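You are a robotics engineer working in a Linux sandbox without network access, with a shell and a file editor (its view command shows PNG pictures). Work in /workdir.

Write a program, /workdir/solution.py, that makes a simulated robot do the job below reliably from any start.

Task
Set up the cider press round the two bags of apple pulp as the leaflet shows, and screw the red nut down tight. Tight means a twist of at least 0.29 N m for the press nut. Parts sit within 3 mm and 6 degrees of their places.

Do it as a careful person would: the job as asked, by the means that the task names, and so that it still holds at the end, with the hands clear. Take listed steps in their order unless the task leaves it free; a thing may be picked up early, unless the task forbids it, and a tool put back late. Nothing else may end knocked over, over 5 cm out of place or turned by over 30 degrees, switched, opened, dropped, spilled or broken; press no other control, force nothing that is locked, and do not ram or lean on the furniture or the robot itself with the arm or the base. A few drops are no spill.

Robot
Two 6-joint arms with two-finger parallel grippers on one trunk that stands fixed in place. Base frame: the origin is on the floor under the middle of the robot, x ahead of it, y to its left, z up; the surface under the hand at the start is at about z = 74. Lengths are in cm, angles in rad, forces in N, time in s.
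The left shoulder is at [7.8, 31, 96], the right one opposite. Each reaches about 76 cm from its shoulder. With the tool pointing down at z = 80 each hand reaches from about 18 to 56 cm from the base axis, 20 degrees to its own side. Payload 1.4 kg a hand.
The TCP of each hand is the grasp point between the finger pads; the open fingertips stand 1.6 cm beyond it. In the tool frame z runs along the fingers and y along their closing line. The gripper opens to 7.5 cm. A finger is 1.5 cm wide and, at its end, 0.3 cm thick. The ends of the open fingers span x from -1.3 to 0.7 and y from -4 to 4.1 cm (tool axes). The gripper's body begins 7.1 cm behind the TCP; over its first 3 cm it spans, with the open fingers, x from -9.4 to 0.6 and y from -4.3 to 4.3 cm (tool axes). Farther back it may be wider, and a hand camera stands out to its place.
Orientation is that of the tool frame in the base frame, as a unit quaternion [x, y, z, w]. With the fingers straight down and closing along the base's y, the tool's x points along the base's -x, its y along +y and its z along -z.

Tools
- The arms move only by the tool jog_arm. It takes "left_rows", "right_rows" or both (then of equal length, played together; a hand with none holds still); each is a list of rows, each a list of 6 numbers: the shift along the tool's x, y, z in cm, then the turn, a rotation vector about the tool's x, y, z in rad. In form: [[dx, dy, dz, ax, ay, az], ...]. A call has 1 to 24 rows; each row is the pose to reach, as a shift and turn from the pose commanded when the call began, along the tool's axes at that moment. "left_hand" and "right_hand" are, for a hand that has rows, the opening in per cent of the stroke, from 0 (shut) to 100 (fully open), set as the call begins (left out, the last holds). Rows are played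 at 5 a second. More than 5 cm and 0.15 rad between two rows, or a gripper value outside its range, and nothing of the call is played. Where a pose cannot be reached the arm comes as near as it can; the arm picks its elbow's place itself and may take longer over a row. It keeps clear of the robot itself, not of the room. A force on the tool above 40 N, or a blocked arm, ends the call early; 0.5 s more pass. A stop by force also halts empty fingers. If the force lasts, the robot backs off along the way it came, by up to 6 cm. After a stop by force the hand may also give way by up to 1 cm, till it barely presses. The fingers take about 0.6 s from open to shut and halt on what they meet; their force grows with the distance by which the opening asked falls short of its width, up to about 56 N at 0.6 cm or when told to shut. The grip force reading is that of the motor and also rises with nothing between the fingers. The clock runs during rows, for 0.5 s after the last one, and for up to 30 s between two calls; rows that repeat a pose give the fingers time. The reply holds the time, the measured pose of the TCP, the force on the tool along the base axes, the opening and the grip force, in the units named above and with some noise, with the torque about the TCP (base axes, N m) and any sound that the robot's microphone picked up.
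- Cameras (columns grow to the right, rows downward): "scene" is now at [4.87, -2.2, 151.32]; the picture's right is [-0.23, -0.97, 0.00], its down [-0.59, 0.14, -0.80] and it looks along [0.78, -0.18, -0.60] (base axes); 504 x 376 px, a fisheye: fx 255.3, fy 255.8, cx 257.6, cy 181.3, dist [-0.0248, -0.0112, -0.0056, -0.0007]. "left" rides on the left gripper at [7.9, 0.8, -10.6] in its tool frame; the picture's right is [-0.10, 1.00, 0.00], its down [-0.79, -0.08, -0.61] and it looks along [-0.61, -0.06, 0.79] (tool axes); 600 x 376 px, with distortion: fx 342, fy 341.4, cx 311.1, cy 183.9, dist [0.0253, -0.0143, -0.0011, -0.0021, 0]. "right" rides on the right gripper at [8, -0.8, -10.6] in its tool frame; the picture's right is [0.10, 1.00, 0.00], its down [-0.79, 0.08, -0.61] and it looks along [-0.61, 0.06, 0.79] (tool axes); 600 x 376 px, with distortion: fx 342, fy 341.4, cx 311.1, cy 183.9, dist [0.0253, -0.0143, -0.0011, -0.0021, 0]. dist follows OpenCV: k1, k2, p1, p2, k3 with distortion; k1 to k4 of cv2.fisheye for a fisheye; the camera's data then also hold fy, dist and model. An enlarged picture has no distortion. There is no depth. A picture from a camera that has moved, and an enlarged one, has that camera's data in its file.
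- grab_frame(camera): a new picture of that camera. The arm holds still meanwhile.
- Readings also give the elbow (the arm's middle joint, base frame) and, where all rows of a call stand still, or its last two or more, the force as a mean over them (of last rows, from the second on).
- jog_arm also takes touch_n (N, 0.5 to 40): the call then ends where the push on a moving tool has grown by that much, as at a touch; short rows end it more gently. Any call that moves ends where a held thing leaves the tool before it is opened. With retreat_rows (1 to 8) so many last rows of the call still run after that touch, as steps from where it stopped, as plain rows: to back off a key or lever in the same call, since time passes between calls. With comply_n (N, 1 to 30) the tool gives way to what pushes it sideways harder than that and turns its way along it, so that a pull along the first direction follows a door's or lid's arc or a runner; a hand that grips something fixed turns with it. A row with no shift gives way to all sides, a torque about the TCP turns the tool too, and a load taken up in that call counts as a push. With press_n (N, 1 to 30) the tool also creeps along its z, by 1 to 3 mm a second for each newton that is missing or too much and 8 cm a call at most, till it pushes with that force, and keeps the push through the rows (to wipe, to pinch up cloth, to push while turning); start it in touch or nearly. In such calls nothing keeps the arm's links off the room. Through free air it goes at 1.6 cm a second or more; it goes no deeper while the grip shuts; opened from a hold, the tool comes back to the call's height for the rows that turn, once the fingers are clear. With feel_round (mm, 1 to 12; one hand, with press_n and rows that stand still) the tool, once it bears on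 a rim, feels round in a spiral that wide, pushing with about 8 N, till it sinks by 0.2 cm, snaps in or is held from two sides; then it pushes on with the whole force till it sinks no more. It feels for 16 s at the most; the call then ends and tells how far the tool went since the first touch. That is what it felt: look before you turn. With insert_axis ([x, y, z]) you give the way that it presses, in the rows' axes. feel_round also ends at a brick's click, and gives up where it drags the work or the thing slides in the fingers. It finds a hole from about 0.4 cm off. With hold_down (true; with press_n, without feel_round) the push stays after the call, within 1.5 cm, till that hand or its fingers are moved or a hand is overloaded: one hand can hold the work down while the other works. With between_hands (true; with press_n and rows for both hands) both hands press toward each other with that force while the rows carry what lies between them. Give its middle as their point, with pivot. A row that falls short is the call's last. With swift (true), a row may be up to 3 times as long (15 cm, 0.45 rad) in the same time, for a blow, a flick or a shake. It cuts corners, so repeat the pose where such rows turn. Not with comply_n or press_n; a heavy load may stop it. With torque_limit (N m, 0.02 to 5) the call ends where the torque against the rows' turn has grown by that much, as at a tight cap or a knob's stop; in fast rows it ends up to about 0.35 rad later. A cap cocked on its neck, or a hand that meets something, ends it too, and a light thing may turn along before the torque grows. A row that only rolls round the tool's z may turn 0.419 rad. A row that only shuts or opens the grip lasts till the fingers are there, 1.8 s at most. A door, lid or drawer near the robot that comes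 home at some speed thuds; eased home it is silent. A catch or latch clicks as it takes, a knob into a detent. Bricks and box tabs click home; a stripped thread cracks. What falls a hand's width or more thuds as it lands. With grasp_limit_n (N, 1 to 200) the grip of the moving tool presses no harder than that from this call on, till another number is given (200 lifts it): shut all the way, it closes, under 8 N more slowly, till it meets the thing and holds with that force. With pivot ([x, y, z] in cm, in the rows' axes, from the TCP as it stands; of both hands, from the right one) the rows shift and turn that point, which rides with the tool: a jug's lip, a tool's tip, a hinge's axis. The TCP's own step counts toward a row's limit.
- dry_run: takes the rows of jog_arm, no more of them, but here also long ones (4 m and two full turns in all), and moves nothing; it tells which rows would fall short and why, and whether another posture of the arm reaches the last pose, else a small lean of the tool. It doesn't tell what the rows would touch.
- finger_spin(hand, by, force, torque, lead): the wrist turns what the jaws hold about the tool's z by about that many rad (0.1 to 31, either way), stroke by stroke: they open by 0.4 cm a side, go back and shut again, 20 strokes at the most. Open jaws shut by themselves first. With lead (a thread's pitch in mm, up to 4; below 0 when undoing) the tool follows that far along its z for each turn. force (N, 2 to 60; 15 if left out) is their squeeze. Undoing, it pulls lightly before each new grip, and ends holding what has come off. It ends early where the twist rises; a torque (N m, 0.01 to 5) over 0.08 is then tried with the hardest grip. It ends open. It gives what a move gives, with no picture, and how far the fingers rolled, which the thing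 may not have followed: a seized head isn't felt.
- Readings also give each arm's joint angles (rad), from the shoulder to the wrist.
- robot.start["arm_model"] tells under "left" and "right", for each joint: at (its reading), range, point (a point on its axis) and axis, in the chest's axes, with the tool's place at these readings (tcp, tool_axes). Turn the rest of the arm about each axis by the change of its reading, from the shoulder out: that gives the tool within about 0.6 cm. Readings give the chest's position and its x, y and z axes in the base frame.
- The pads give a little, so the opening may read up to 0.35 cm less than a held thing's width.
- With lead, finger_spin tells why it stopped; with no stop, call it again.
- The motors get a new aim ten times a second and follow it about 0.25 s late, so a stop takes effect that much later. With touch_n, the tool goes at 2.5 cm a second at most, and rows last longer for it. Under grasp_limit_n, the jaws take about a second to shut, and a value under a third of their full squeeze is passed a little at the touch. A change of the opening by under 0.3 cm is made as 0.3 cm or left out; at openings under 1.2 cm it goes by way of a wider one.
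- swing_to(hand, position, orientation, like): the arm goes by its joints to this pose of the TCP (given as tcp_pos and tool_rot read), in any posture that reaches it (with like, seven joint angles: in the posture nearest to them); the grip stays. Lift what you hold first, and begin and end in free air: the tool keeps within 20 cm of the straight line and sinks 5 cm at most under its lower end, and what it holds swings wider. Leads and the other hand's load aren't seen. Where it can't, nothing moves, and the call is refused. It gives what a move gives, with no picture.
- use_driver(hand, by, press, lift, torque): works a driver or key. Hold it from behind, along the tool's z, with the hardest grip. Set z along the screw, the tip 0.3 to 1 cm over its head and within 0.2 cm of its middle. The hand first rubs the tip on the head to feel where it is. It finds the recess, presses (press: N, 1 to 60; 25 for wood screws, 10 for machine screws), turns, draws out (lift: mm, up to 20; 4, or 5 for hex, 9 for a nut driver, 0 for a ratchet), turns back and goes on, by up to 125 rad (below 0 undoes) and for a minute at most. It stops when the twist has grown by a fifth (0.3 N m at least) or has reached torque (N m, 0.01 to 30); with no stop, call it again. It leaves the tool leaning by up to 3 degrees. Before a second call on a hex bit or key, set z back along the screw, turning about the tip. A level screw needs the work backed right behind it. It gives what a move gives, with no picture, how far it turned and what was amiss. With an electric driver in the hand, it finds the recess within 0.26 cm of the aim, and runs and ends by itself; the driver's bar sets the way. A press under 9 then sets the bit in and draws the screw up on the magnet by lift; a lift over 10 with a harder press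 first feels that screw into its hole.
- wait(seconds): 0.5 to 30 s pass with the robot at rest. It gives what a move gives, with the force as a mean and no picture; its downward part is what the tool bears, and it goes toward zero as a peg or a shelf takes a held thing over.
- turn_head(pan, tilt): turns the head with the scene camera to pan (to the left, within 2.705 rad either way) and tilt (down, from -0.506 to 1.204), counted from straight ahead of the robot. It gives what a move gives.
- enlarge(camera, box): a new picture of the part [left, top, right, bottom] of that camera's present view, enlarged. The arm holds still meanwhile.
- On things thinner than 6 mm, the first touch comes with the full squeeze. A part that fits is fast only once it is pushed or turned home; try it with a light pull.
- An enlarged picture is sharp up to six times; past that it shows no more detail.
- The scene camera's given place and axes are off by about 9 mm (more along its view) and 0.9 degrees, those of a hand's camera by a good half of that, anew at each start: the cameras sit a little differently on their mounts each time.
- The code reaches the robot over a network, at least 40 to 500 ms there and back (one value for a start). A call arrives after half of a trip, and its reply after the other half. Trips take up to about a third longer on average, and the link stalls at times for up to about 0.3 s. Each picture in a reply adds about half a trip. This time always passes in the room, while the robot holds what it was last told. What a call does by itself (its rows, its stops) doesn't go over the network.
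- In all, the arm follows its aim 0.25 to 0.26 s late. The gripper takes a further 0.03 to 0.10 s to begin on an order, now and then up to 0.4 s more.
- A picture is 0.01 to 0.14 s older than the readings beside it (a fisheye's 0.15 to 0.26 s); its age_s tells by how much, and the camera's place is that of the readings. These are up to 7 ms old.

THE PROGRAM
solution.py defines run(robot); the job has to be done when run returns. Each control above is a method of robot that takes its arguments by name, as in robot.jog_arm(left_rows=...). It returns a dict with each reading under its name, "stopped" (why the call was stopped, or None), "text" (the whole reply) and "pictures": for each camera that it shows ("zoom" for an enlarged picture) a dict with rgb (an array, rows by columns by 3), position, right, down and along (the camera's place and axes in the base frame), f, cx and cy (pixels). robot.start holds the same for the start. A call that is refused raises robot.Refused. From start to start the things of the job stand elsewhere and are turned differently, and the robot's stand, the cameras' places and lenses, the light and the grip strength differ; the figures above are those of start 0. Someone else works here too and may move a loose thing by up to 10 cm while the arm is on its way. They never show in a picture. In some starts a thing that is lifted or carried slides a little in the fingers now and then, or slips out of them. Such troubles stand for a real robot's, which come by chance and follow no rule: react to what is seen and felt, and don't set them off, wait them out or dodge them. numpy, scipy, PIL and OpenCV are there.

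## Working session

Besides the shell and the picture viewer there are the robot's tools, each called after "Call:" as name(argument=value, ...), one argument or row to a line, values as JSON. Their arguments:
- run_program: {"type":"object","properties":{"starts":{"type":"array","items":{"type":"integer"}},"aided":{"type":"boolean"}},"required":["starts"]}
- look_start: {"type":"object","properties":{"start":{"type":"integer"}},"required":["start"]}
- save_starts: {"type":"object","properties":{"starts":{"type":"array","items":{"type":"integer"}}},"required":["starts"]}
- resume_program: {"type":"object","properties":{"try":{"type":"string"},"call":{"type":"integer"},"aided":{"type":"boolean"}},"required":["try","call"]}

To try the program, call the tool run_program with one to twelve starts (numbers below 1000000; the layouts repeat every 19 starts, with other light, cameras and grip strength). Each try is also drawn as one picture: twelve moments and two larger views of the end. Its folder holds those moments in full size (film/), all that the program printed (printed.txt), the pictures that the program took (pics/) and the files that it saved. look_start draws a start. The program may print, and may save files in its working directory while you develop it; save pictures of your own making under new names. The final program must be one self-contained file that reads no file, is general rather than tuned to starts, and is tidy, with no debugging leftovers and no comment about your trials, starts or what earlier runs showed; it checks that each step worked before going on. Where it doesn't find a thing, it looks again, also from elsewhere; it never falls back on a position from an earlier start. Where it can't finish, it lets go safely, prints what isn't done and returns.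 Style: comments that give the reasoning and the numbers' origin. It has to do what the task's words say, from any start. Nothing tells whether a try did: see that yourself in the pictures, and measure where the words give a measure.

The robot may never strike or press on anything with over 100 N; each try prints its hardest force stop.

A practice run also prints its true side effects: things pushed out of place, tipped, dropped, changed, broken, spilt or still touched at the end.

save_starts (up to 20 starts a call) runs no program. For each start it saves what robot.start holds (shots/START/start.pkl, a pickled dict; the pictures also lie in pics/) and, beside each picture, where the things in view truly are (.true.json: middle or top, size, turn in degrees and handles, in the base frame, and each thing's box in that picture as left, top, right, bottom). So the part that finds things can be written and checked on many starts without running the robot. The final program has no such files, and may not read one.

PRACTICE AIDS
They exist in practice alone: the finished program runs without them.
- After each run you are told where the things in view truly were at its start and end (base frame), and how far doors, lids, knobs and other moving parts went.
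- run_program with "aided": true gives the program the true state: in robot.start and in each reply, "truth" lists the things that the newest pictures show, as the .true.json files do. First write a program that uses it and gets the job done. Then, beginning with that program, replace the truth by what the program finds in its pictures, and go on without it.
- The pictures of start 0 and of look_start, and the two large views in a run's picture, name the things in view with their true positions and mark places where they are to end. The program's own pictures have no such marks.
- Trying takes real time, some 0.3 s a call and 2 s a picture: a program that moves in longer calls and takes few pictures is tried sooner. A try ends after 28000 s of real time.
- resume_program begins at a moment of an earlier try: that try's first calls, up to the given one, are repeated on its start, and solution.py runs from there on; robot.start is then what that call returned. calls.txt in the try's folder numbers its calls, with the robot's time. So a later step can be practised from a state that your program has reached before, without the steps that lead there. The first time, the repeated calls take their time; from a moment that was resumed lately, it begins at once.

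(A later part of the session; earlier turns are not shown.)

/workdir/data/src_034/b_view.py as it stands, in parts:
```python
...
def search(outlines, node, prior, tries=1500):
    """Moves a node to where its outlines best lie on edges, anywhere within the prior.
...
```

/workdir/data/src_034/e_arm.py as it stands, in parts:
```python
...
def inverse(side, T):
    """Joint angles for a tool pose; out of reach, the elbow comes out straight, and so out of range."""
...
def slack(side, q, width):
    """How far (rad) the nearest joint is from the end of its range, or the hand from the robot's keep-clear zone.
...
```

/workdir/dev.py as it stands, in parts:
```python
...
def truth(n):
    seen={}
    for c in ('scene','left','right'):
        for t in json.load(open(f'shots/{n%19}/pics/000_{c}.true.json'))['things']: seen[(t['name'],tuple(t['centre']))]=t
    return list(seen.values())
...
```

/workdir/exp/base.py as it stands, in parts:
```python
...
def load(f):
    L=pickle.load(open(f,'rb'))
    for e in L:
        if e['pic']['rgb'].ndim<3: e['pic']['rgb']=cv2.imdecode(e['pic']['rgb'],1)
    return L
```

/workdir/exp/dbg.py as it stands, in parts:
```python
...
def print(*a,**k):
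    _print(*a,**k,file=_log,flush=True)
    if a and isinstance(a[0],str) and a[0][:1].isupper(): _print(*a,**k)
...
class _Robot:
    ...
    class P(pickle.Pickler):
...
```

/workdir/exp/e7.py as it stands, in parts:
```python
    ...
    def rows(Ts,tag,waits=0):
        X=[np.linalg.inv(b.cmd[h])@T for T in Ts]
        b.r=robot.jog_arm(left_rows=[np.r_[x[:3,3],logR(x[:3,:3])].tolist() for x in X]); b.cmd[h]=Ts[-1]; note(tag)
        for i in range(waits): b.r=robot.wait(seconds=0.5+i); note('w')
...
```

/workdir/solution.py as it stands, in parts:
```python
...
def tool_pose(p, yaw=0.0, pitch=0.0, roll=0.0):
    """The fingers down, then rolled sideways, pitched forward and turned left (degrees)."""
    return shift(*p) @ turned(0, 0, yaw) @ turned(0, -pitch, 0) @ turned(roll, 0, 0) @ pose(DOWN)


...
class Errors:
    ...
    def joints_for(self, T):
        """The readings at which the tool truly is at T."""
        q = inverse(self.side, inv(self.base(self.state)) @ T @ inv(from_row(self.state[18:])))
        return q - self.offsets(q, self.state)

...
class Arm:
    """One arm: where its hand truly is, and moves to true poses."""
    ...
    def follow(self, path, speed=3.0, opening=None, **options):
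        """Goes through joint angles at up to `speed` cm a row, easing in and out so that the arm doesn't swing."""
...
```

```bash
cd /workdir && python3 - <<'E'
import glob,re
for f in sorted(glob.glob('runs/0[23]*/log.txt')):
    s=open(f).read().split('\nplan ')
    for p in s[1:]:
        if p.startswith('stave') and p.split('\n')[0].endswith('False'):
            g=re.search(r'gripped (\S+) of (\S+) lean (\d+)',p); r=re.search(r'rests (.*)',p); t=re.search(r'Trouble: (.*)',p); l=re.search(r'lower -> (\S+)',p)
            print(f.split('/')[1],p.split('\n')[0][6:22],g and g.group(2,3),l and l.group(1),r and re.sub(' +',' ',r.group(1)),t and t.group(1))
E
```

```text
024_start12 left 1.9 [54.33  ('3.45', '23') 0.17 [ 0.04 -0.07 0.05 0.44 -0.03 0.13] None
025_start44 left 0.3 [42.94  ('1.20', '0') 0.13 [-0.06 -0.01 0.03 0.29 -0.16 -0.68] None
025_start49 left 1.2 [45.33  ('1.20', '12') 0.00 [-0.22 0.03 0.02 -0.38 -0.55 0.88] None
025_start49 left 1.4 [48.52  ('3.45', '12') -0.08 [ 0.19 -0.07 -0.08 -0.51 0.21 1.31] None
028_start58 left 2.3 0.7 0 [ ('1.20', '0') 0.09 [-0. 0.01 -0.06 -0.01 -0.2 0.12] None
028_start58 left 3.0 1.9 0 [ ('3.45', '24') 0.02 [-0.07 -0.1 -0.02 -0.32 0.14 -1.05] None
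028_start60 left 2.6 0.0 0 [ None -0.14 [ 0.01 0.01 -0.02 -0.13 -0.08 0.63] None
028_start60 left 2.4 0.3 0 [ ('1.20', '0') 0.06 [-0.06 0.05 0.03 -0.16 -0.05 0.16] None
028_start62 left 5.7 3.6 0 [ ('3.45', '48') 0.03 [ 0.26 -0.09 -0.04 0.19 0.26 1.42] None
028_start64 left 1.9 0.4 0 [ ('1.20', '12') 0.18 [ 0.06 -0.1 0.1 0.02 0.04 -0.01] None
028_start68 left 3.2 1.1 0 [ ('1.20', '12') -0.06 [ 0.02 -0.03 0.01 0.09 -0.09 -0.95] None
028_start68 left 3.1 1.4 0 [ ('3.45', '12') -0.00 [-0.08 0.01 -0.01 -0.19 -0.04 0.96] None
028_start68 left 6.0 4.5 15  ('1.65', '60') None None None
028_start68 left 3.4 1.8 0 [ None 0.05 [-0.15 -0.02 -0.01 -0.09 0.17 -0.82] None
028_start70 left 2.1 0.4 0 [ ('1.20', '12') 0.23 [-0.02 -0.07 0.06 -0.13 -0.06 -0.03] None
028_start71 left 1.7 0.3 0 [ ('1.20', '0') 0.13 [-0.01 -0.02 0.02 -0.16 0.18 -0.06] None
029_start76 left 2.3 0.4 0 [ ('1.20', '12') -0.06 [ 0.1 0.08 -0.01 -0.1 0.05 0.12] None
029_start76 left 1.9 0.6 0 [ ('1.20', '12') -0.01 [-0.06 0.25 0.04 0.06 -0.38 -0.61] None
029_start76 left 3.4 1.2 0 [ None 0.09 [-0.13 -0.17 0.03 0.28 -0.2 0.34] None
029_start79 left 3.3 1.4 0 [ ('3.45', '0') -0.10 [-0.08 -0.07 0.01 0.15 -0.28 0.4 ] None
029_start86 left 2.9 0.9 0 [ ('1.20', '24') 0.02 [-0.1 -0.1 -0.01 0.18 0.03 -0.16] None
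029_start86 left 3.2 1.8 0 [ ('3.45', '12') 0.02 [-0.05 -0.04 -0. -0.39 0.12 1.14] None
029_start87 left 3.9 1.8 0 [ ('1.20', '12') -0.06 [ 0.19 0.05 -0.05 -0.23 -0.35 -0.29] None
029_start87 left 3.3 1.9 0 [ ('3.45', '24') -0.02 [ 0.18 0.12 -0.02 -0.14 0.23 -1.44] None
029_start87 left 9.6 8.2 0 [ ('1.20', '68') -0.06 [-0.02 -0.31 -0.01 0.07 0.1 -1.48] None
029_start89 left 3.9 2.6 0 [ ('3.45', '36') 0.02 [-0.01 -0.05 -0.01 0.09 -0.15 -3.04] None
029_start89 left 18.9 17.0 3 None None None the fingers didn't close on the stave
034_start110 right 22.1 2.1 T ('3.15', '16') None None None
```

```bash
cd /workdir && python3 - <<'E'
import glob,re,collections
C=collections.Counter()
for f in sorted(glob.glob('runs/0[23][489]*/log.txt')):
    if '024_' in f: continue
    s=open(f).read().split('\nplan ')
    for p in s[1:]:
        k=p.split()[0]; g=re.search(r'gripped (\S+) of (\S+) lean (\d+)',p)
        if k=='stave': k+=g.group(2) if g else '?'
        for seg in re.split(r'(?<=\n)(?=  L\d+)',p):
            m=re.search(r'lower -> (\S+) \(end (\S+) entry (\S+)\)',seg)
            if m and m.group(3)!='-inf':
                w=len(re.findall(r' w\n',seg)); ok=float(m.group(1))<float(m.group(2))+0.55
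                C[k,w,ok]+=1
for k in sorted(C): print(k,C[k])
E
awk '/L94 c815/,/L95 c836/' runs/034_start110/log.txt | cut -c1-100; grep -h -B9 -A6 -m2 " w$" runs/034_start97/log.txt | cut -c1-100
```

```text
('drilled', 0, True) 19
('nut', 0, True) 19
('stave1.20', 0, True) 148
('stave1.20', 1, True) 42
('stave1.20', 2, False) 22
('stave1.20', 2, True) 26
('stave3.45', 0, True) 13
('stave3.45', 1, True) 8
('stave3.45', 2, False) 20
('stave3.45', 2, True) 5
('stave?', 0, True) 1
('stave?', 1, True) 2
('stave?', 2, False) 23
('washer', 0, True) 19
  L94 c815 t1579 l 0.90 0.83 hand [ 0.03 -0.2  -0.06  0.26 -0.08  0.07] stave [ 0.02  0.17  0.02 -1.
     1.84 2.02 lag 0.18 [-0.1   0.09] [ 0.  -0.3  0.7] 
     1.59 1.85 lag 0.26 [-0.1   0.17] [0.5 0.5 0.7] 
     1.34 1.61 lag 0.27 [-0.15  0.09] [ 0.3 -1.1  0.6] 
     1.09 1.61 lag 0.52 [-0.16  0.29] [ 1.2 -1.5  1.3] 
     0.84 1.56 lag 0.72 [-0.27  0.36] [-0.7  0.3  1.4] 
     0.84 1.59 lag 0.75 [-0.32  0.44] [ 0.2  0.2 -1.5] w
     0.84 1.43 lag 0.59 [-0.04 -0.11] [ 1.2 -0.6  1.2] w
     0.59 1.38 lag 0.79 [-0.04 -0.09] [ 0.4 -0.1  1.5] 
   lower -> 1.38 (end -0.10 entry 1.57) [-0.04 -0.09 -1.38  1.28  1.65  0.36] [ 0.4 -0.1  1.5]
  L95 c836 t1613 l 0.87 0.83 hand [ 0.    0.08 -0.01 -0.02 -0.11 -0.02] stave [ 0.01  0.04 -0.01 -0.
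plan stave right 1.3 1.3 False [27.89  3.54 78.81] -> [ 43.17 -10.24  81.8 ] True
  L42 c371 t762 r 0.97 0.96 hand [ 0.1  -0.11  0.03  0.01  0.04  0.16] stave [0.06 0.01 0.01 0.   0.
  L43 c374 t767 r 0.96 0.95 hand [ 0.02 -0.    0.04  0.01 -0.01  0.04] stave [-0.01 -0.01 -0.01  0. 
   gripped 1.12 of 1.20 lean 0 [-0.04  0.   -0.06  0.    0.18  0.  ]
  L44 c384 t786 r 0.92 0.84 hand [-0.08  0.04  0.03 -0.09 -0.09  0.01] stave [-0.06 -0.02  0.16 -0.2
  L45 c388 t792 r 0.95 0.85 hand [-0.03 -0.05  0.   -0.02 -0.04 -0.07] stave [-0.01  0.    0.02 -0.0
     1.68 1.75 lag 0.07 [0.01 0.07] [ 0.2 -0.2  0.7] 
     1.43 1.76 lag 0.33 [ 0.02 -0.02] [0.1 0.2 0.4] 
     1.18 1.73 lag 0.56 [-0.07 -0.04] [-0.3  0.1 -0.3] 
     1.18 1.15 lag -0.03 [-0.02  0.06] [2.  1.4 0. ] w
     0.93 1.01 lag 0.08 [-0.03  0.02] [1.  1.5 0.5] 
     0.43 0.73 lag 0.30 [-0.02 -0.01] [-0.7 -1.   0.6] 
     0.18 0.46 lag 0.28 [-0.06  0.02] [0.8 0.6 0.7] 
     -0.07 0.22 lag 0.29 [-0.03  0.04] [0.6 1.5 0.4] 
     -0.32 0.19 lag 0.51 [-0.06  0.09] [-1.1  0.7  0.1] 
     -0.57 -0.04 lag 0.53 [-0.1 -0. ] [-1.  -0.6  1.4] 
--
  L77 c698 t1370 l 0.97 0.83 hand [ 0.01  0.09 -0.02 -0.05 -0.08 -0.14] stave [-0.15 -0.03  0.02  0.
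  L78 c700 t1374 l 0.96 0.81 hand [ 0.06 -0.03 -0.04 -0.03  0.04 -0.09] stave [ 0.11  0.    0.04  0.
   gripped 1.10 of 1.20 lean 24 [ 0.09  0.    0.08  0.   -0.02  0.  ]
  L79 c713 t1400 l 0.79 0.88 hand [-0.1  -0.09 -0.05  0.04  0.11  0.19] stave [ 0.08  0.01  0.03  0.
  L80 c720 t1412 l 0.84 0.89 hand [ 0.04 -0.03  0.   -0.16 -0.12 -0.03] stave [-0.01 -0.   -0.    0.
     1.69 1.58 lag -0.12 [ 0.07 -0.13] [ 0.  -1.  -0.1] 
     1.44 1.37 lag -0.08 [ 0.04 -0.13] [-0.1  0.7 -0.5] 
     1.19 1.33 lag 0.14 [-0.   -0.04] [-0.2  0.   0.9] 
     0.94 1.32 lag 0.38 [-0.01 -0.05] [ 1.2 -1.1  1.9] 
     0.94 1.13 lag 0.18 [0.07 0.02] [ 0.3 -0.5  0.1] w
     0.69 0.95 lag 0.25 [0.11 0.03] [ 0.4 -1.1  0.8] 
     0.19 0.52 lag 0.32 [0.08 0.01] [ 2.4 -3.3  1.3] 
     -0.06 0.28 lag 0.33 [-0.06 -0.08] [-2.7  5.2 -1.4] 
     -0.31 0.08 lag 0.38 [-0.01 -0.05] [ 0.5 -1.1  0.6] 
     -0.56 0.05 lag 0.60 [ 0.02 -0.03] [-0.6 -0.5  2.1] 
     -0.81 -0.01 lag 0.80 [-0.01 -0.01] [-0.4 -0.4  4.5] 
```

```bash
cd /workdir && sed -n '183,202p' runs/034_start108/calls.txt | cut -c1-150; cat > exp/letgo.py <<'E'
import re,json,sys,numpy as np
np.set_printoptions(precision=2,suppress=True)
N={'bag':('bag',3.4,1),'half':('board',3.54,1),'block':('press block',2.8,0)}; ALL=[]
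for f in sys.argv[1:]:
    TR={}
    for l in open('runs/'+f+'/truth.txt'): c,T=json.loads(l); TR[c]=T
    for p in open('runs/'+f+'/log.txt').read().split('\nplan ')[1:]:
        k=p.split()[0]
        if k not in N or not p.split('\n')[0].endswith('True') or 'rests' not in p: continue
        p=p[:p.index('rests')+80]; cs=[int(x) for x in re.findall(r'  L\d+ c(\d+)',p)]; name,r,ax=N[k]
        def at(c,side=None):
            T=TR[max(k for k in TR if k<=c)]; P=[t for t in T if t['name']=='press pan'][0]; a=np.radians(P['yaw']); R=np.array([[np.cos(a),np.sin(a)],[-np.sin(a),np.cos(a)]])
            D=[np.r_[R@(np.array(t['centre'][:2])-P['centre'][:2])+[0,0.2],t['centre'][2]] for t in T if name in t['name']]
            g=np.array(p.split('\n')[0].split('->')[1].split('[')[1].split(']')[0].split(),float); s=np.sign((R@(g[:2]-P['centre'][:2]))[ax])
            D=[d-np.eye(3)[ax]*r*s-[0,0,g[2]+0.9*(k=='half')] for d in D]; return min(D,key=np.linalg.norm)
        e=cs[-1]; n=e-cs[-2]; rows=[at(c) for c in (e-6,e-5,e-4,e)]
        est=np.array(re.search(r'rests \[(.*?)\]',p).group(1).split(),float)
        print(f[-3:],k,'lean',(re.search(r'lean (\d+)',p) or [0,'?'])[1],'nudge' if 'lower' not in p else 'first','settles',n-8,*rows,'est %.2f'%np.hypot(*est[:2]))
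        ALL.append([np.hypot(*x[:2]) for x in rows]+[np.hypot(*(rows[3]-rows[0])[:2]),n-8])
print(np.mean(ALL,0))
E
python3 exp/letgo.py 034_start{96,99,110,113}
```

```text
183 561.6 s jog_arm
184 563.0 s jog_arm
185 563.2 s grab_frame
186 563.7 s enlarge
187 566.3 s jog_arm
188 567.6 s jog_arm
189 568.7 s jog_arm
190 569.9 s jog_arm
191 571.1 s jog_arm
192 572.3 s jog_arm
193 573.4 s jog_arm
194 574.6 s jog_arm
195 575.8 s jog_arm
196 577.1 s jog_arm
197 579.9 s jog_arm
198 582.5 s jog_arm
199 582.8 s grab_frame
200 583.2 s enlarge
201 593.1 s jog_arm
202 598.1 s jog_arm
t96 bag lean 12 first settles 6 [0.06 0.3  0.62] [0.27 0.6  1.02] [0.16 0.4  0.02] [0.16 0.4  0.02] est 0.23
t96 bag lean 12 nudge settles 6 [0.06 0.1  0.02] [0.06 0.1  0.02] [0.06 0.1  0.02] [0.06 0.1  0.02] est 0.17
t96 bag lean 24 first settles 3 [0.04 0.3  0.32] [0.04 0.3  0.12] [0.05 0.5  0.02] [0.05 0.5  0.02] est 0.15
t96 bag lean 25 nudge settles 6 [0.14 0.4  0.12] [0.15 0.5  0.12] [0.05 0.5  0.02] [0.15 0.5  0.02] est 0.21
t96 bag lean 12 nudge settles 6 [-0.07  0.3   0.12] [-0.07  0.3   0.12] [0.03 0.29 0.02] [0.03 0.29 0.02] est 0.05
t96 half lean 24 first settles 1 [0.09 0.26 0.16] [0.09 0.26 0.06] [ 0.1   0.46 -0.04] [ 0.1   0.46 -0.04] est 0.19
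t96 half lean 61 nudge settles 6 [0.08 0.06 0.34] [0.08 0.06 0.34] [ 0.08  0.06 -0.06] [-0.02  0.07 -0.06] est 0.04
t96 half lean 24 first settles 0 [-0.02  7.15 -0.07] [-0.02  7.15 -0.07] [-0.02  7.15 -0.07] [-0.02  7.15 -0.07] est 0.08
t96 block lean 36 first settles -1 [-0.1   0.16 -0.04] [-0.09  0.26 -0.04] [-0.09  0.26 -0.04] [-0.1   0.16 -0.04] est 0.08
t96 block lean 48 first settles 2 [ 5.5   0.16 -0.03] [ 5.5   0.16 -0.03] [ 5.5   0.16 -0.03] [ 5.5   0.16 -0.03] est 0.12
t99 bag lean 1 first settles 6 [-0.1   0.2   0.32] [-0.2   0.4   0.52] [-0.2   0.4   0.02] [-0.2   0.4   0.02] est 0.24
t99 bag lean 1 nudge settles 6 [-0.2   0.1   0.32] [-0.2   0.1   0.42] [-0.3   0.2   0.02] [-0.3   0.2   0.02] est 0.33
t99 bag lean 1 nudge settles 6 [0.   0.2  0.02] [0.   0.2  0.02] [-0.1   0.2   0.02] [-0.1   0.2   0.02] est 0.12
t99 bag lean 1 first settles 3 [0.1  0.3  0.22] [-0.    0.2   0.02] [-0.    0.3   0.02] [-0.    0.3   0.02] est 0.03
t99 half lean 0 first settles 2 [-0.1   0.16  0.21] [-0.2   0.36  0.31] [-0.1   0.36  0.01] [-0.1   0.36  0.01] est 0.20
t99 half lean 13 nudge settles 6 [0.1  0.16 0.11] [0.1  0.16 0.11] [0.1  0.06 0.01] [0.1  0.06 0.01] est 0.10
t99 half lean 24 first settles -2 [0.1  7.14 0.01] [0.1  7.14 0.01] [0.1  7.14 0.01] [0.1  7.14 0.01] est 0.06
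t99 block lean 0 first settles 6 [-0.2   0.5   0.53] [-0.3   0.6   0.73] [0.   0.5  0.03] [0.   0.5  0.03] est 0.25
t99 block lean 0 nudge settles 2 [0.   0.2  0.23] [0.   0.2  0.23] [0.   0.2  0.03] [0.   0.2  0.03] est 0.02
t99 block lean 36 first settles 6 [5.6  0.2  0.03] [5.6  0.2  0.03] [5.6  0.2  0.03] [5.6  0.2  0.03] est 0.04
110 bag lean 12 first settles 6 [-0.06  0.09  0.22] [0.04 0.09 0.22] [ 0.05 -0.01  0.02] [ 0.05 -0.01  0.02] est 0.18
110 bag lean 0 nudge settles 5 [0.23 0.31 0.12] [0.23 0.31 0.12] [0.33 0.32 0.02] [0.33 0.32 0.02] est 0.30
110 bag lean 0 nudge settles 6 [-0.06  0.19  0.42] [0.03 0.29 0.32] [0.14 0.2  0.02] [0.14 0.2  0.02] est 0.10
110 bag lean 1 first settles 0 [-0.04  0.21  0.32] [-0.04  0.21  0.02] [-0.03  0.11  0.02] [-0.03  0.11  0.02] est 0.06
110 half lean 12 first settles 1 [0.04 0.23 0.21] [0.04 0.23 0.11] [0.04 0.23 0.01] [0.04 0.23 0.01] est 0.05
110 half lean 25 first settles 0 [ 0.04 -6.85  0.01] [ 0.04 -6.85  0.01] [ 0.04 -6.85  0.01] [ 0.04 -6.85  0.01] est 0.07
110 block lean 12 first settles 0 [-27.17  16.14 -10.97] [-27.17  16.14 -10.97] [-27.17  16.14 -10.97] [-27.17  16.14 -10.97] est 0.09
110 block lean 0 first settles -2 [0.09 0.21 0.13] [0.21 0.02 0.23] [0.21 0.02 0.03] [0.21 0.02 0.03] est 0.24
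110 block lean 1 nudge settles 6 [0.11 0.01 0.33] [ 0.22 -0.18  0.73] [ 0.32 -0.17  0.03] [ 0.32 -0.17  0.03] est 0.49
110 block lean 0 nudge settles 6 [-0.11  0.2   0.03] [-0.11  0.3   0.13] [-0.11  0.3   0.03] [-0.11  0.3   0.03] est 0.18
113 bag lean 1 first settles 6 [0.12 0.1  0.22] [ 0.31 -0.11  0.02] [ 0.21 -0.11  0.02] [ 0.21 -0.11  0.02] est 0.34
113 bag lean 0 nudge settles 6 [-0.08  0.3   0.32] [-0.37  0.42  0.72] [-0.28  0.11  0.02] [-0.28  0.11  0.02] est 0.28
113 bag lean 0 nudge settles 6 [-0.08  0.3   0.32] [-0.18  0.21  0.32] [-0.28  0.21  0.02] [-0.28  0.21  0.02] est 0.26
113 bag lean 0 nudge settles 6 [-0.17  0.41  0.42] [-0.28  0.31  0.32] [-0.28  0.21  0.02] [-0.28  0.21  0.02] est 0.19
113 bag lean 1 first settles 2 [-0.01  0.4   0.12] [0.19 0.39 0.32] [0.29 0.49 0.02] [0.29 0.49 0.02] est 0.29
113 bag lean 1 nudge settles 3 [-0.12  0.3   0.22] [-0.12  0.3   0.32] [-0.02  0.3   0.02] [-0.02  0.3   0.02] est 0.09
113 half lean 0 first settles 6 [0.02 0.06 0.11] [0.02 0.06 0.11] [0.02 0.06 0.01] [0.02 0.06 0.01] est 0.11
113 half lean 24 first settles 2 [0.02 7.14 0.01] [0.02 7.14 0.01] [0.02 7.14 0.01] [0.02 7.14 0.01] est 0.06
113 block lean 1 first settles 6 [ 19.24 -13.28 -10.97] [ 19.24 -13.28 -10.97] [ 19.24 -13.28 -10.97] [ 19.24 -13.28 -10.97] est 0.13
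113 block lean ? first settles 6 [0.19 0.09 0.03] [0.19 0.09 0.03] [0.29 0.09 0.03] [0.29 0.09 0.03] est 0.27
113 block lean 1 nudge settles 6 [0.09 0.09 0.43] [-0.01  0.1   0.43] [-0.01  0.1   0.03] [-0.01  0.1   0.03] est 0.12
[2.5  2.54 2.54 2.54 0.11 3.88]
```

```bash
cd /workdir && cat build.py && cat > exp/e40.py <<'E'
import pickle
def run(robot):
    arm=Arm(robot,'right'); L=[]; rng=np.random.default_rng(1)
    for p,yaw,pitch in (((48,-10,100),10,0),((36,-6,100),90,0),((50,-14,101),20,30)):
        q0=arm.errors.joints_for(tool_pose(p,yaw,pitch)); arm.follow([q0]); d=np.zeros(6); seq=[]
        for k in range(70):
            if k%7==0: v=rng.choice([-1,1],6)*rng.uniform(0.3,1,6)*[.003,.003,.004,.008,.008,.008]
            v=np.where(np.abs(d)>[.02,.02,.025,.05,.05,.05],-np.sign(d)*np.abs(v),v)
            d=d+v*(k%7!=6)
            arm.follow([q0+d],0.4); seq.append((q0+d,arm.q.copy(),arm.reply['clock'],np.delete(arm.reply['right_joint angles'],2)))
        L.append(seq)
    pickle.dump(L,open('fr.pkl','wb')); print('ok')
E
python3 build.py exp/e40.py && tail -5 solution.py
```

```text
import glob,sys,base64
s=''.join(open(f).read() for f in sorted(glob.glob('src/*.py')))
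for f in sys.argv[1:]:
    s+='\n\n'+(open(f).read() if f.endswith('.py') else '_STATE=%r; _CALL=%d\n'%(base64.b64encode(open(f,'rb').read()),int(f[-8:-4])))
open('solution.py','w').write(s); compile(s,'solution.py','exec'); print(len(s.splitlines()),'lines')
2649 lines
            v=np.where(np.abs(d)>[.02,.02,.025,.05,.05,.05],-np.sign(d)*np.abs(v),v)
            d=d+v*(k%7!=6)
            arm.follow([q0+d],0.4); seq.append((q0+d,arm.q.copy(),arm.reply['clock'],np.delete(arm.reply['right_joint angles'],2)))
        L.append(seq)
    pickle.dump(L,open('fr.pkl','wb')); print('ok')
```

Call:
run_program(
  starts=[76,113,96],
)

```text
start 76: the program crashed; ended at 2 s after 1 calls; force stops 0; side effects: none; picture: runs/035_start76/film.png
truly, at the start (base frame, cm): press pan middle [51.5, -9.8, 83.8], turned -87.0 degrees; oak stave middle [48.7, 15.8, 78.9], turned -80.0 degrees; oak stave middle [38.9, 22.2, 78.9], turned 156.0 degrees; oak stave middle [50.9, 21.5, 78.9], turned -156.0 degrees; oak stave middle [44.1, 19.5, 78.9], turned 100.0 degrees; oak stave middle [69.3, 1.9, 78.5], turned -50.0 degrees; oak stave middle [40.5, 11.0, 78.9], turned -90.0 degrees; oak stave middle [46.5, 11.0, 78.9], turned -90.0 degrees; oak stave middle [52.5, 11.0, 78.9], turned -90.0 degrees; oak stave middle [58.5, 11.0, 78.9], turned -90.0 degrees; oak stave middle [64.5, 11.0, 78.9], turned -90.0 degrees; basket hoop middle [59.3, -42.5, 75.3], turned -90.0 degrees; pulp bag middle [60.1, 29.7, 77.6], turned 14.0 degrees; half board middle [46.6, -45.2, 76.1], turned -90.0 degrees; press block middle [39.5, -31.0, 75.9], turned 0.0 degrees; pulp bag middle [45.0, 28.0, 77.6], turned 0.0 degrees
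truly, at the end (base frame, cm): press pan middle [51.5, -9.8, 83.8], turned -87.0 degrees; oak stave middle [48.7, 15.8, 78.9], turned -80.0 degrees; oak stave middle [38.9, 22.2, 78.9], turned 156.0 degrees; oak stave middle [50.9, 21.5, 78.9], turned -156.0 degrees; oak stave middle [44.1, 19.5, 78.9], turned 100.0 degrees; oak stave middle [69.3, 1.9, 78.5], turned -50.0 degrees; oak stave middle [40.5, 11.0, 78.9], turned -90.0 degrees; oak stave middle [46.5, 11.0, 78.9], turned -90.0 degrees; oak stave middle [52.5, 11.0, 78.9], turned -90.0 degrees; oak stave middle [58.5, 11.0, 78.9], turned -90.0 degrees; oak stave middle [64.5, 11.0, 78.9], turned -90.0 degrees; basket hoop middle [59.3, -42.5, 75.3], turned -90.0 degrees; pulp bag middle [60.1, 29.7, 77.6], turned 14.0 degrees; half board middle [46.6, -45.2, 76.1], turned -90.0 degrees; press block middle [39.5, -31.0, 75.9], turned 0.0 degrees; pulp bag middle [45.0, 28.0, 77.6], turned 0.0 degrees
Traceback (most recent call last):
  File "solution.py", line 2642, in run
    q0=arm.errors.joints_for(tool_pose(p,yaw,pitch)); arm.follow([q0]); d=np.zeros(6); seq=[]
                                                      ~~~~~~~~~~^^^^^^
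  File "solution.py", line 1523, in follow
    self.jog(rows, opening, **options)
    ~~~~~~~~^^^^^^^^^^^^^^^^^^^^^^^^^^
  File "solution.py", line 1505, in jog
    raise Trouble(f"the {self.name} arm fell short")
<run_path>.Trouble: the right arm fell short

start 113: the program crashed; ended at 2 s after 1 calls; force stops 0; side effects: none; picture: runs/035_start113/film.png
truly, at the start (base frame, cm): press pan middle [32.2, -8.5, 83.8], turned -87.0 degrees; oak stave middle [20.4, 22.3, 78.9], turned 59.0 degrees; oak stave middle [26.5, 18.0, 78.9], turned -90.0 degrees; oak stave middle [29.9, 20.0, 78.9], turned -70.0 degrees; oak stave middle [37.2, 22.7, 78.9], turned 160.0 degrees; oak stave middle [44.5, 18.0, 78.9], turned -90.0 degrees; oak stave middle [20.5, 11.0, 78.9], turned -90.0 degrees; oak stave middle [26.5, 11.0, 78.9], turned -90.0 degrees; oak stave middle [23.6, 12.2, 78.9], turned 98.0 degrees; oak stave middle [38.5, 11.0, 78.9], turned -90.0 degrees; oak stave middle [46.9, 13.3, 78.9], turned -30.0 degrees; basket hoop middle [39.3, -42.5, 75.3], turned -90.0 degrees; pulp bag middle [40.0, 28.0, 77.6], turned 0.0 degrees; half board middle [26.6, -45.2, 76.1], turned -90.0 degrees; press block middle [19.5, -31.0, 75.9], turned 0.0 degrees; pulp bag middle [25.0, 28.0, 77.6], turned 0.0 degrees
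truly, at the end (base frame, cm): press pan middle [32.2, -8.5, 83.8], turned -87.0 degrees; oak stave middle [20.4, 22.3, 78.9], turned 59.0 degrees; oak stave middle [26.5, 18.0, 78.9], turned -90.0 degrees; oak stave middle [29.9, 20.0, 78.9], turned -70.0 degrees; oak stave middle [37.2, 22.7, 78.9], turned 160.0 degrees; oak stave middle [44.5, 18.0, 78.9], turned -90.0 degrees; oak stave middle [20.5, 11.0, 78.9], turned -90.0 degrees; oak stave middle [26.5, 11.0, 78.9], turned -90.0 degrees; oak stave middle [23.6, 12.2, 78.9], turned 98.0 degrees; oak stave middle [38.5, 11.0, 78.9], turned -90.0 degrees; oak stave middle [46.9, 13.3, 78.9], turned -30.0 degrees; basket hoop middle [39.3, -42.5, 75.3], turned -90.0 degrees; pulp bag middle [40.0, 28.0, 77.6], turned 0.0 degrees; half board middle [26.6, -45.2, 76.1], turned -90.0 degrees; press block middle [19.5, -31.0, 75.9], turned 0.0 degrees; pulp bag middle [25.0, 28.0, 77.6], turned 0.0 degrees
Traceback (most recent call last):
  File "solution.py", line 2642, in run
    q0=arm.errors.joints_for(tool_pose(p,yaw,pitch)); arm.follow([q0]); d=np.zeros(6); seq=[]
                                                      ~~~~~~~~~~^^^^^^
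  File "solution.py", line 1523, in follow
    self.jog(rows, opening, **options)
    ~~~~~~~~^^^^^^^^^^^^^^^^^^^^^^^^^^
  File "solution.py", line 1505, in jog
    raise Trouble(f"the {self.name} arm fell short")
<run_path>.Trouble: the right arm fell short

start 96: the program crashed; ended at 2 s after 1 calls; force stops 0; side effects: none; picture: runs/035_start96/film.png
truly, at the start (base frame, cm): press pan middle [47.8, -0.2, 83.8], turned -89.0 degrees; oak stave middle [48.9, 32.0, 78.9], turned -158.0 degrees; oak stave middle [38.1, 27.7, 78.9], turned 122.0 degrees; oak stave middle [44.7, 27.5, 78.9], turned 109.0 degrees; oak stave middle [53.3, 27.2, 78.9], turned -92.0 degrees; oak stave middle [59.3, 26.9, 78.9], turned -92.0 degrees; oak stave middle [35.0, 20.8, 78.9], turned -92.0 degrees; oak stave middle [43.4, 18.5, 78.9], turned -104.0 degrees; oak stave middle [38.7, 22.6, 78.9], turned -133.0 degrees; oak stave middle [53.0, 20.2, 78.9], turned -92.0 degrees; oak stave middle [55.7, 22.1, 78.9], turned 85.0 degrees; basket hoop middle [54.3, -32.5, 75.3], turned -90.0 degrees; pulp bag middle [55.2, 37.1, 77.6], turned -2.0 degrees; half board middle [41.6, -35.2, 76.1], turned -90.0 degrees; press block middle [34.5, -21.0, 75.9], turned 0.0 degrees; pulp bag middle [38.5, 39.7, 77.6], turned -169.0 degrees
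truly, at the end (base frame, cm): press pan middle [47.8, -0.2, 83.8], turned -89.0 degrees; oak stave middle [48.9, 32.0, 78.9], turned -158.0 degrees; oak stave middle [38.1, 27.7, 78.9], turned 122.0 degrees; oak stave middle [44.7, 27.5, 78.9], turned 109.0 degrees; oak stave middle [53.3, 27.2, 78.9], turned -92.0 degrees; oak stave middle [59.3, 26.9, 78.9], turned -92.0 degrees; oak stave middle [35.0, 20.8, 78.9], turned -92.0 degrees; oak stave middle [43.4, 18.5, 78.9], turned -104.0 degrees; oak stave middle [38.7, 22.6, 78.9], turned -133.0 degrees; oak stave middle [53.0, 20.2, 78.9], turned -92.0 degrees; oak stave middle [55.7, 22.1, 78.9], turned 85.0 degrees; basket hoop middle [54.3, -32.5, 75.3], turned -90.0 degrees; pulp bag middle [55.2, 37.1, 77.6], turned -2.0 degrees; half board middle [41.6, -35.2, 76.1], turned -90.0 degrees; press block middle [34.5, -21.0, 75.9], turned 0.0 degrees; pulp bag middle [38.5, 39.7, 77.6], turned -169.0 degrees
Traceback (most recent call last):
  File "solution.py", line 2642, in run
    q0=arm.errors.joints_for(tool_pose(p,yaw,pitch)); arm.follow([q0]); d=np.zeros(6); seq=[]
                                                      ~~~~~~~~~~^^^^^^
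  File "solution.py", line 1523, in follow
    self.jog(rows, opening, **options)
    ~~~~~~~~^^^^^^^^^^^^^^^^^^^^^^^^^^
  File "solution.py", line 1505, in jog
    raise Trouble(f"the {self.name} arm fell short")
<run_path>.Trouble: the right arm fell short
```

```bash
cd /workdir && sed -i 's/for p,yaw,pitch in .*/for p,yaw,pitch in (((34,-28,97),0,0),((50,-32,88),10,0),((36,-32,88),80,0),((54,-32,90),20,30)):/' exp/e40.py && python3 build.py exp/e40.py && python3 - <<'E'
import glob
for f in sorted(glob.glob('src/*.py')): exec(open(f).read())
for p,yaw,pitch in (((34,-28,97),0,0),((50,-32,88),10,0),((36,-32,88),80,0),((54,-32,90),20,30)): print(slack(-1,inverse(-1,tool_pose(p,yaw,pitch)),7.5))
E
```

```text
2649 lines
0.23927255385549406
0.1978536827839874
0.6036526873603176
0.9023113141710617
```

Call:
run_program(
  starts=[76,113],
)

```text
start 76: the program ran to its end; ended at 361 s after 284 calls; force stops 0; side effects: none; picture: runs/036_start76/film.png
truly, at the start (base frame, cm): press pan middle [51.5, -9.8, 83.8], turned -87.0 degrees; oak stave middle [48.7, 15.8, 78.9], turned -80.0 degrees; oak stave middle [38.9, 22.2, 78.9], turned 156.0 degrees; oak stave middle [50.9, 21.5, 78.9], turned -156.0 degrees; oak stave middle [44.1, 19.5, 78.9], turned 100.0 degrees; oak stave middle [69.3, 1.9, 78.5], turned -50.0 degrees; oak stave middle [40.5, 11.0, 78.9], turned -90.0 degrees; oak stave middle [46.5, 11.0, 78.9], turned -90.0 degrees; oak stave middle [52.5, 11.0, 78.9], turned -90.0 degrees; oak stave middle [58.5, 11.0, 78.9], turned -90.0 degrees; oak stave middle [64.5, 11.0, 78.9], turned -90.0 degrees; basket hoop middle [59.3, -42.5, 75.3], turned -90.0 degrees; pulp bag middle [60.1, 29.7, 77.6], turned 14.0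 degrees; half board middle [46.6, -45.2, 76.1], turned -90.0 degrees; press block middle [39.5, -31.0, 75.9], turned 0.0 degrees; pulp bag middle [45.0, 28.0, 77.6], turned 0.0 degrees
truly, at the end (base frame, cm): press pan middle [51.5, -9.8, 83.8], turned -87.0 degrees; oak stave middle [48.7, 15.8, 78.9], turned -80.0 degrees; oak stave middle [38.9, 22.2, 78.9], turned 156.0 degrees; oak stave middle [50.9, 21.5, 78.9], turned -156.0 degrees; oak stave middle [44.1, 19.5, 78.9], turned 100.0 degrees; oak stave middle [69.3, 1.9, 78.5], turned -50.0 degrees; oak stave middle [40.5, 11.0, 78.9], turned -90.0 degrees; oak stave middle [46.5, 11.0, 78.9], turned -90.0 degrees; oak stave middle [52.5, 11.0, 78.9], turned -90.0 degrees; oak stave middle [58.5, 11.0, 78.9], turned -90.0 degrees; oak stave middle [64.5, 11.0, 78.9], turned -90.0 degrees; basket hoop middle [59.3, -42.5, 75.3], turned -90.0 degrees; pulp bag middle [60.1, 29.7, 77.6], turned 14.0 degrees; half board middle [46.6, -45.2, 76.1], turned -90.0 degrees; press block middle [39.5, -31.0, 75.9], turned 0.0 degrees; pulp bag middle [45.0, 28.0, 77.6], turned 0.0 degrees
ok

start 113: the program ran to its end; ended at 369 s after 284 calls; force stops 0; side effects: none; picture: runs/036_start113/film.png
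truly, at the start (base frame, cm): press pan middle [32.2, -8.5, 83.8], turned -87.0 degrees; oak stave middle [20.4, 22.3, 78.9], turned 59.0 degrees; oak stave middle [26.5, 18.0, 78.9], turned -90.0 degrees; oak stave middle [29.9, 20.0, 78.9], turned -70.0 degrees; oak stave middle [37.2, 22.7, 78.9], turned 160.0 degrees; oak stave middle [44.5, 18.0, 78.9], turned -90.0 degrees; oak stave middle [20.5, 11.0, 78.9], turned -90.0 degrees; oak stave middle [26.5, 11.0, 78.9], turned -90.0 degrees; oak stave middle [23.6, 12.2, 78.9], turned 98.0 degrees; oak stave middle [38.5, 11.0, 78.9], turned -90.0 degrees; oak stave middle [46.9, 13.3, 78.9], turned -30.0 degrees; basket hoop middle [39.3, -42.5, 75.3], turned -90.0 degrees; pulp bag middle [40.0, 28.0, 77.6], turned 0.0 degrees; half board middle [26.6, -45.2, 76.1], turned -90.0 degrees; press block middle [19.5, -31.0, 75.9], turned 0.0 degrees; pulp bag middle [25.0, 28.0, 77.6], turned 0.0 degrees
truly, at the end (base frame, cm): press pan middle [32.2, -8.5, 83.8], turned -87.0 degrees; oak stave middle [20.4, 22.3, 78.9], turned 59.0 degrees; oak stave middle [26.5, 18.0, 78.9], turned -90.0 degrees; oak stave middle [29.9, 20.0, 78.9], turned -70.0 degrees; oak stave middle [37.2, 22.7, 78.9], turned 160.0 degrees; oak stave middle [20.5, 11.0, 78.9], turned -90.0 degrees; oak stave middle [26.5, 11.0, 78.9], turned -90.0 degrees; oak stave middle [23.6, 12.2, 78.9], turned 98.0 degrees; oak stave middle [38.5, 11.0, 78.9], turned -90.0 degrees; oak stave middle [46.9, 13.3, 78.9], turned -30.0 degrees; basket hoop middle [39.3, -42.5, 75.3], turned -90.0 degrees; pulp bag middle [40.0, 28.0, 77.6], turned 0.0 degrees; half board middle [26.6, -45.2, 76.1], turned -90.0 degrees; press block middle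 [19.5, -31.0, 75.9], turned 0.0 degrees; pulp bag middle [25.0, 28.0, 77.6], turned 0.0 degrees; half board middle [26.6, -31.8, 76.1], turned -90.0 degrees
ok
```

```bash
cd /workdir && cp -r runs/036_start76/fr.pkl data/fr76.pkl && cp runs/036_start113/fr.pkl data/fr113.pkl && python3 - <<'E'
import pickle,numpy as np,cv2
W=np.full((8*200,6*300,3),255,np.uint8); r=0
for n in (76,113):
    for seq in pickle.load(open(f'data/fr{n}.pkl','rb')):
        c,q=(np.array([s[k] for s in seq]) for k in (0,1)); lag=(c-q)*1e3
        print(n,'half',((np.percentile(lag,95,0)-np.percentile(lag,5,0))/2).round(1),'mid',((np.percentile(lag,95,0)+np.percentile(lag,5,0))/2).round(1))
        for j in range(6):
            s=90/(.035 if j<3 else .07)
            for v,col in ((c,(200,0,0)),(q,(0,0,200))):
                cv2.polylines(W,[np.int32(np.c_[j*300+np.arange(70)*4.2,r*200+100-(v[:,j]-c[:,j].mean())*s])],False,col,1,cv2.LINE_AA)
        r+=1
cv2.imwrite('pics/m.png',W)
E
```

```text
76 half [3.9 6.5 5.7 7.7 7.9 7.1] mid [-0.2  1.9 -2.5  0.7  1.1 -1.6]
76 half [ 3.6  8.6 11.2  8.6  8.7  5.7] mid [ 1.9  2.6 -9.3  3.9  0.3 -1. ]
76 half [3.3 6.2 6.2 7.7 9.  5.9] mid [-0.1  1.8 -3.3  0.6 -1.  -3.1]
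76 half [3.1 6.9 4.8 6.5 8.6 5.6] mid [-0.4  2.2 -8.4  4.2 -2.3 -1.9]
113 half [4.  7.  5.7 8.2 7.5 7.1] mid [ 1.5  1.  -2.7  2.   1.7  0.5]
113 half [ 2.5  8.1 12.   8.9  7.5  6.5] mid [ 1.9  4.1 -8.   2.6  0.9  1. ]
113 half [3.4 6.1 5.4 8.2 7.9 6.1] mid [ 0.9  0.6 -2.8 -0.3  0.4  0.2]
113 half [3.4 6.9 6.1 8.1 7.7 7. ] mid [ 0.2  1.1 -7.4  3.5  0.4 -1. ]
```

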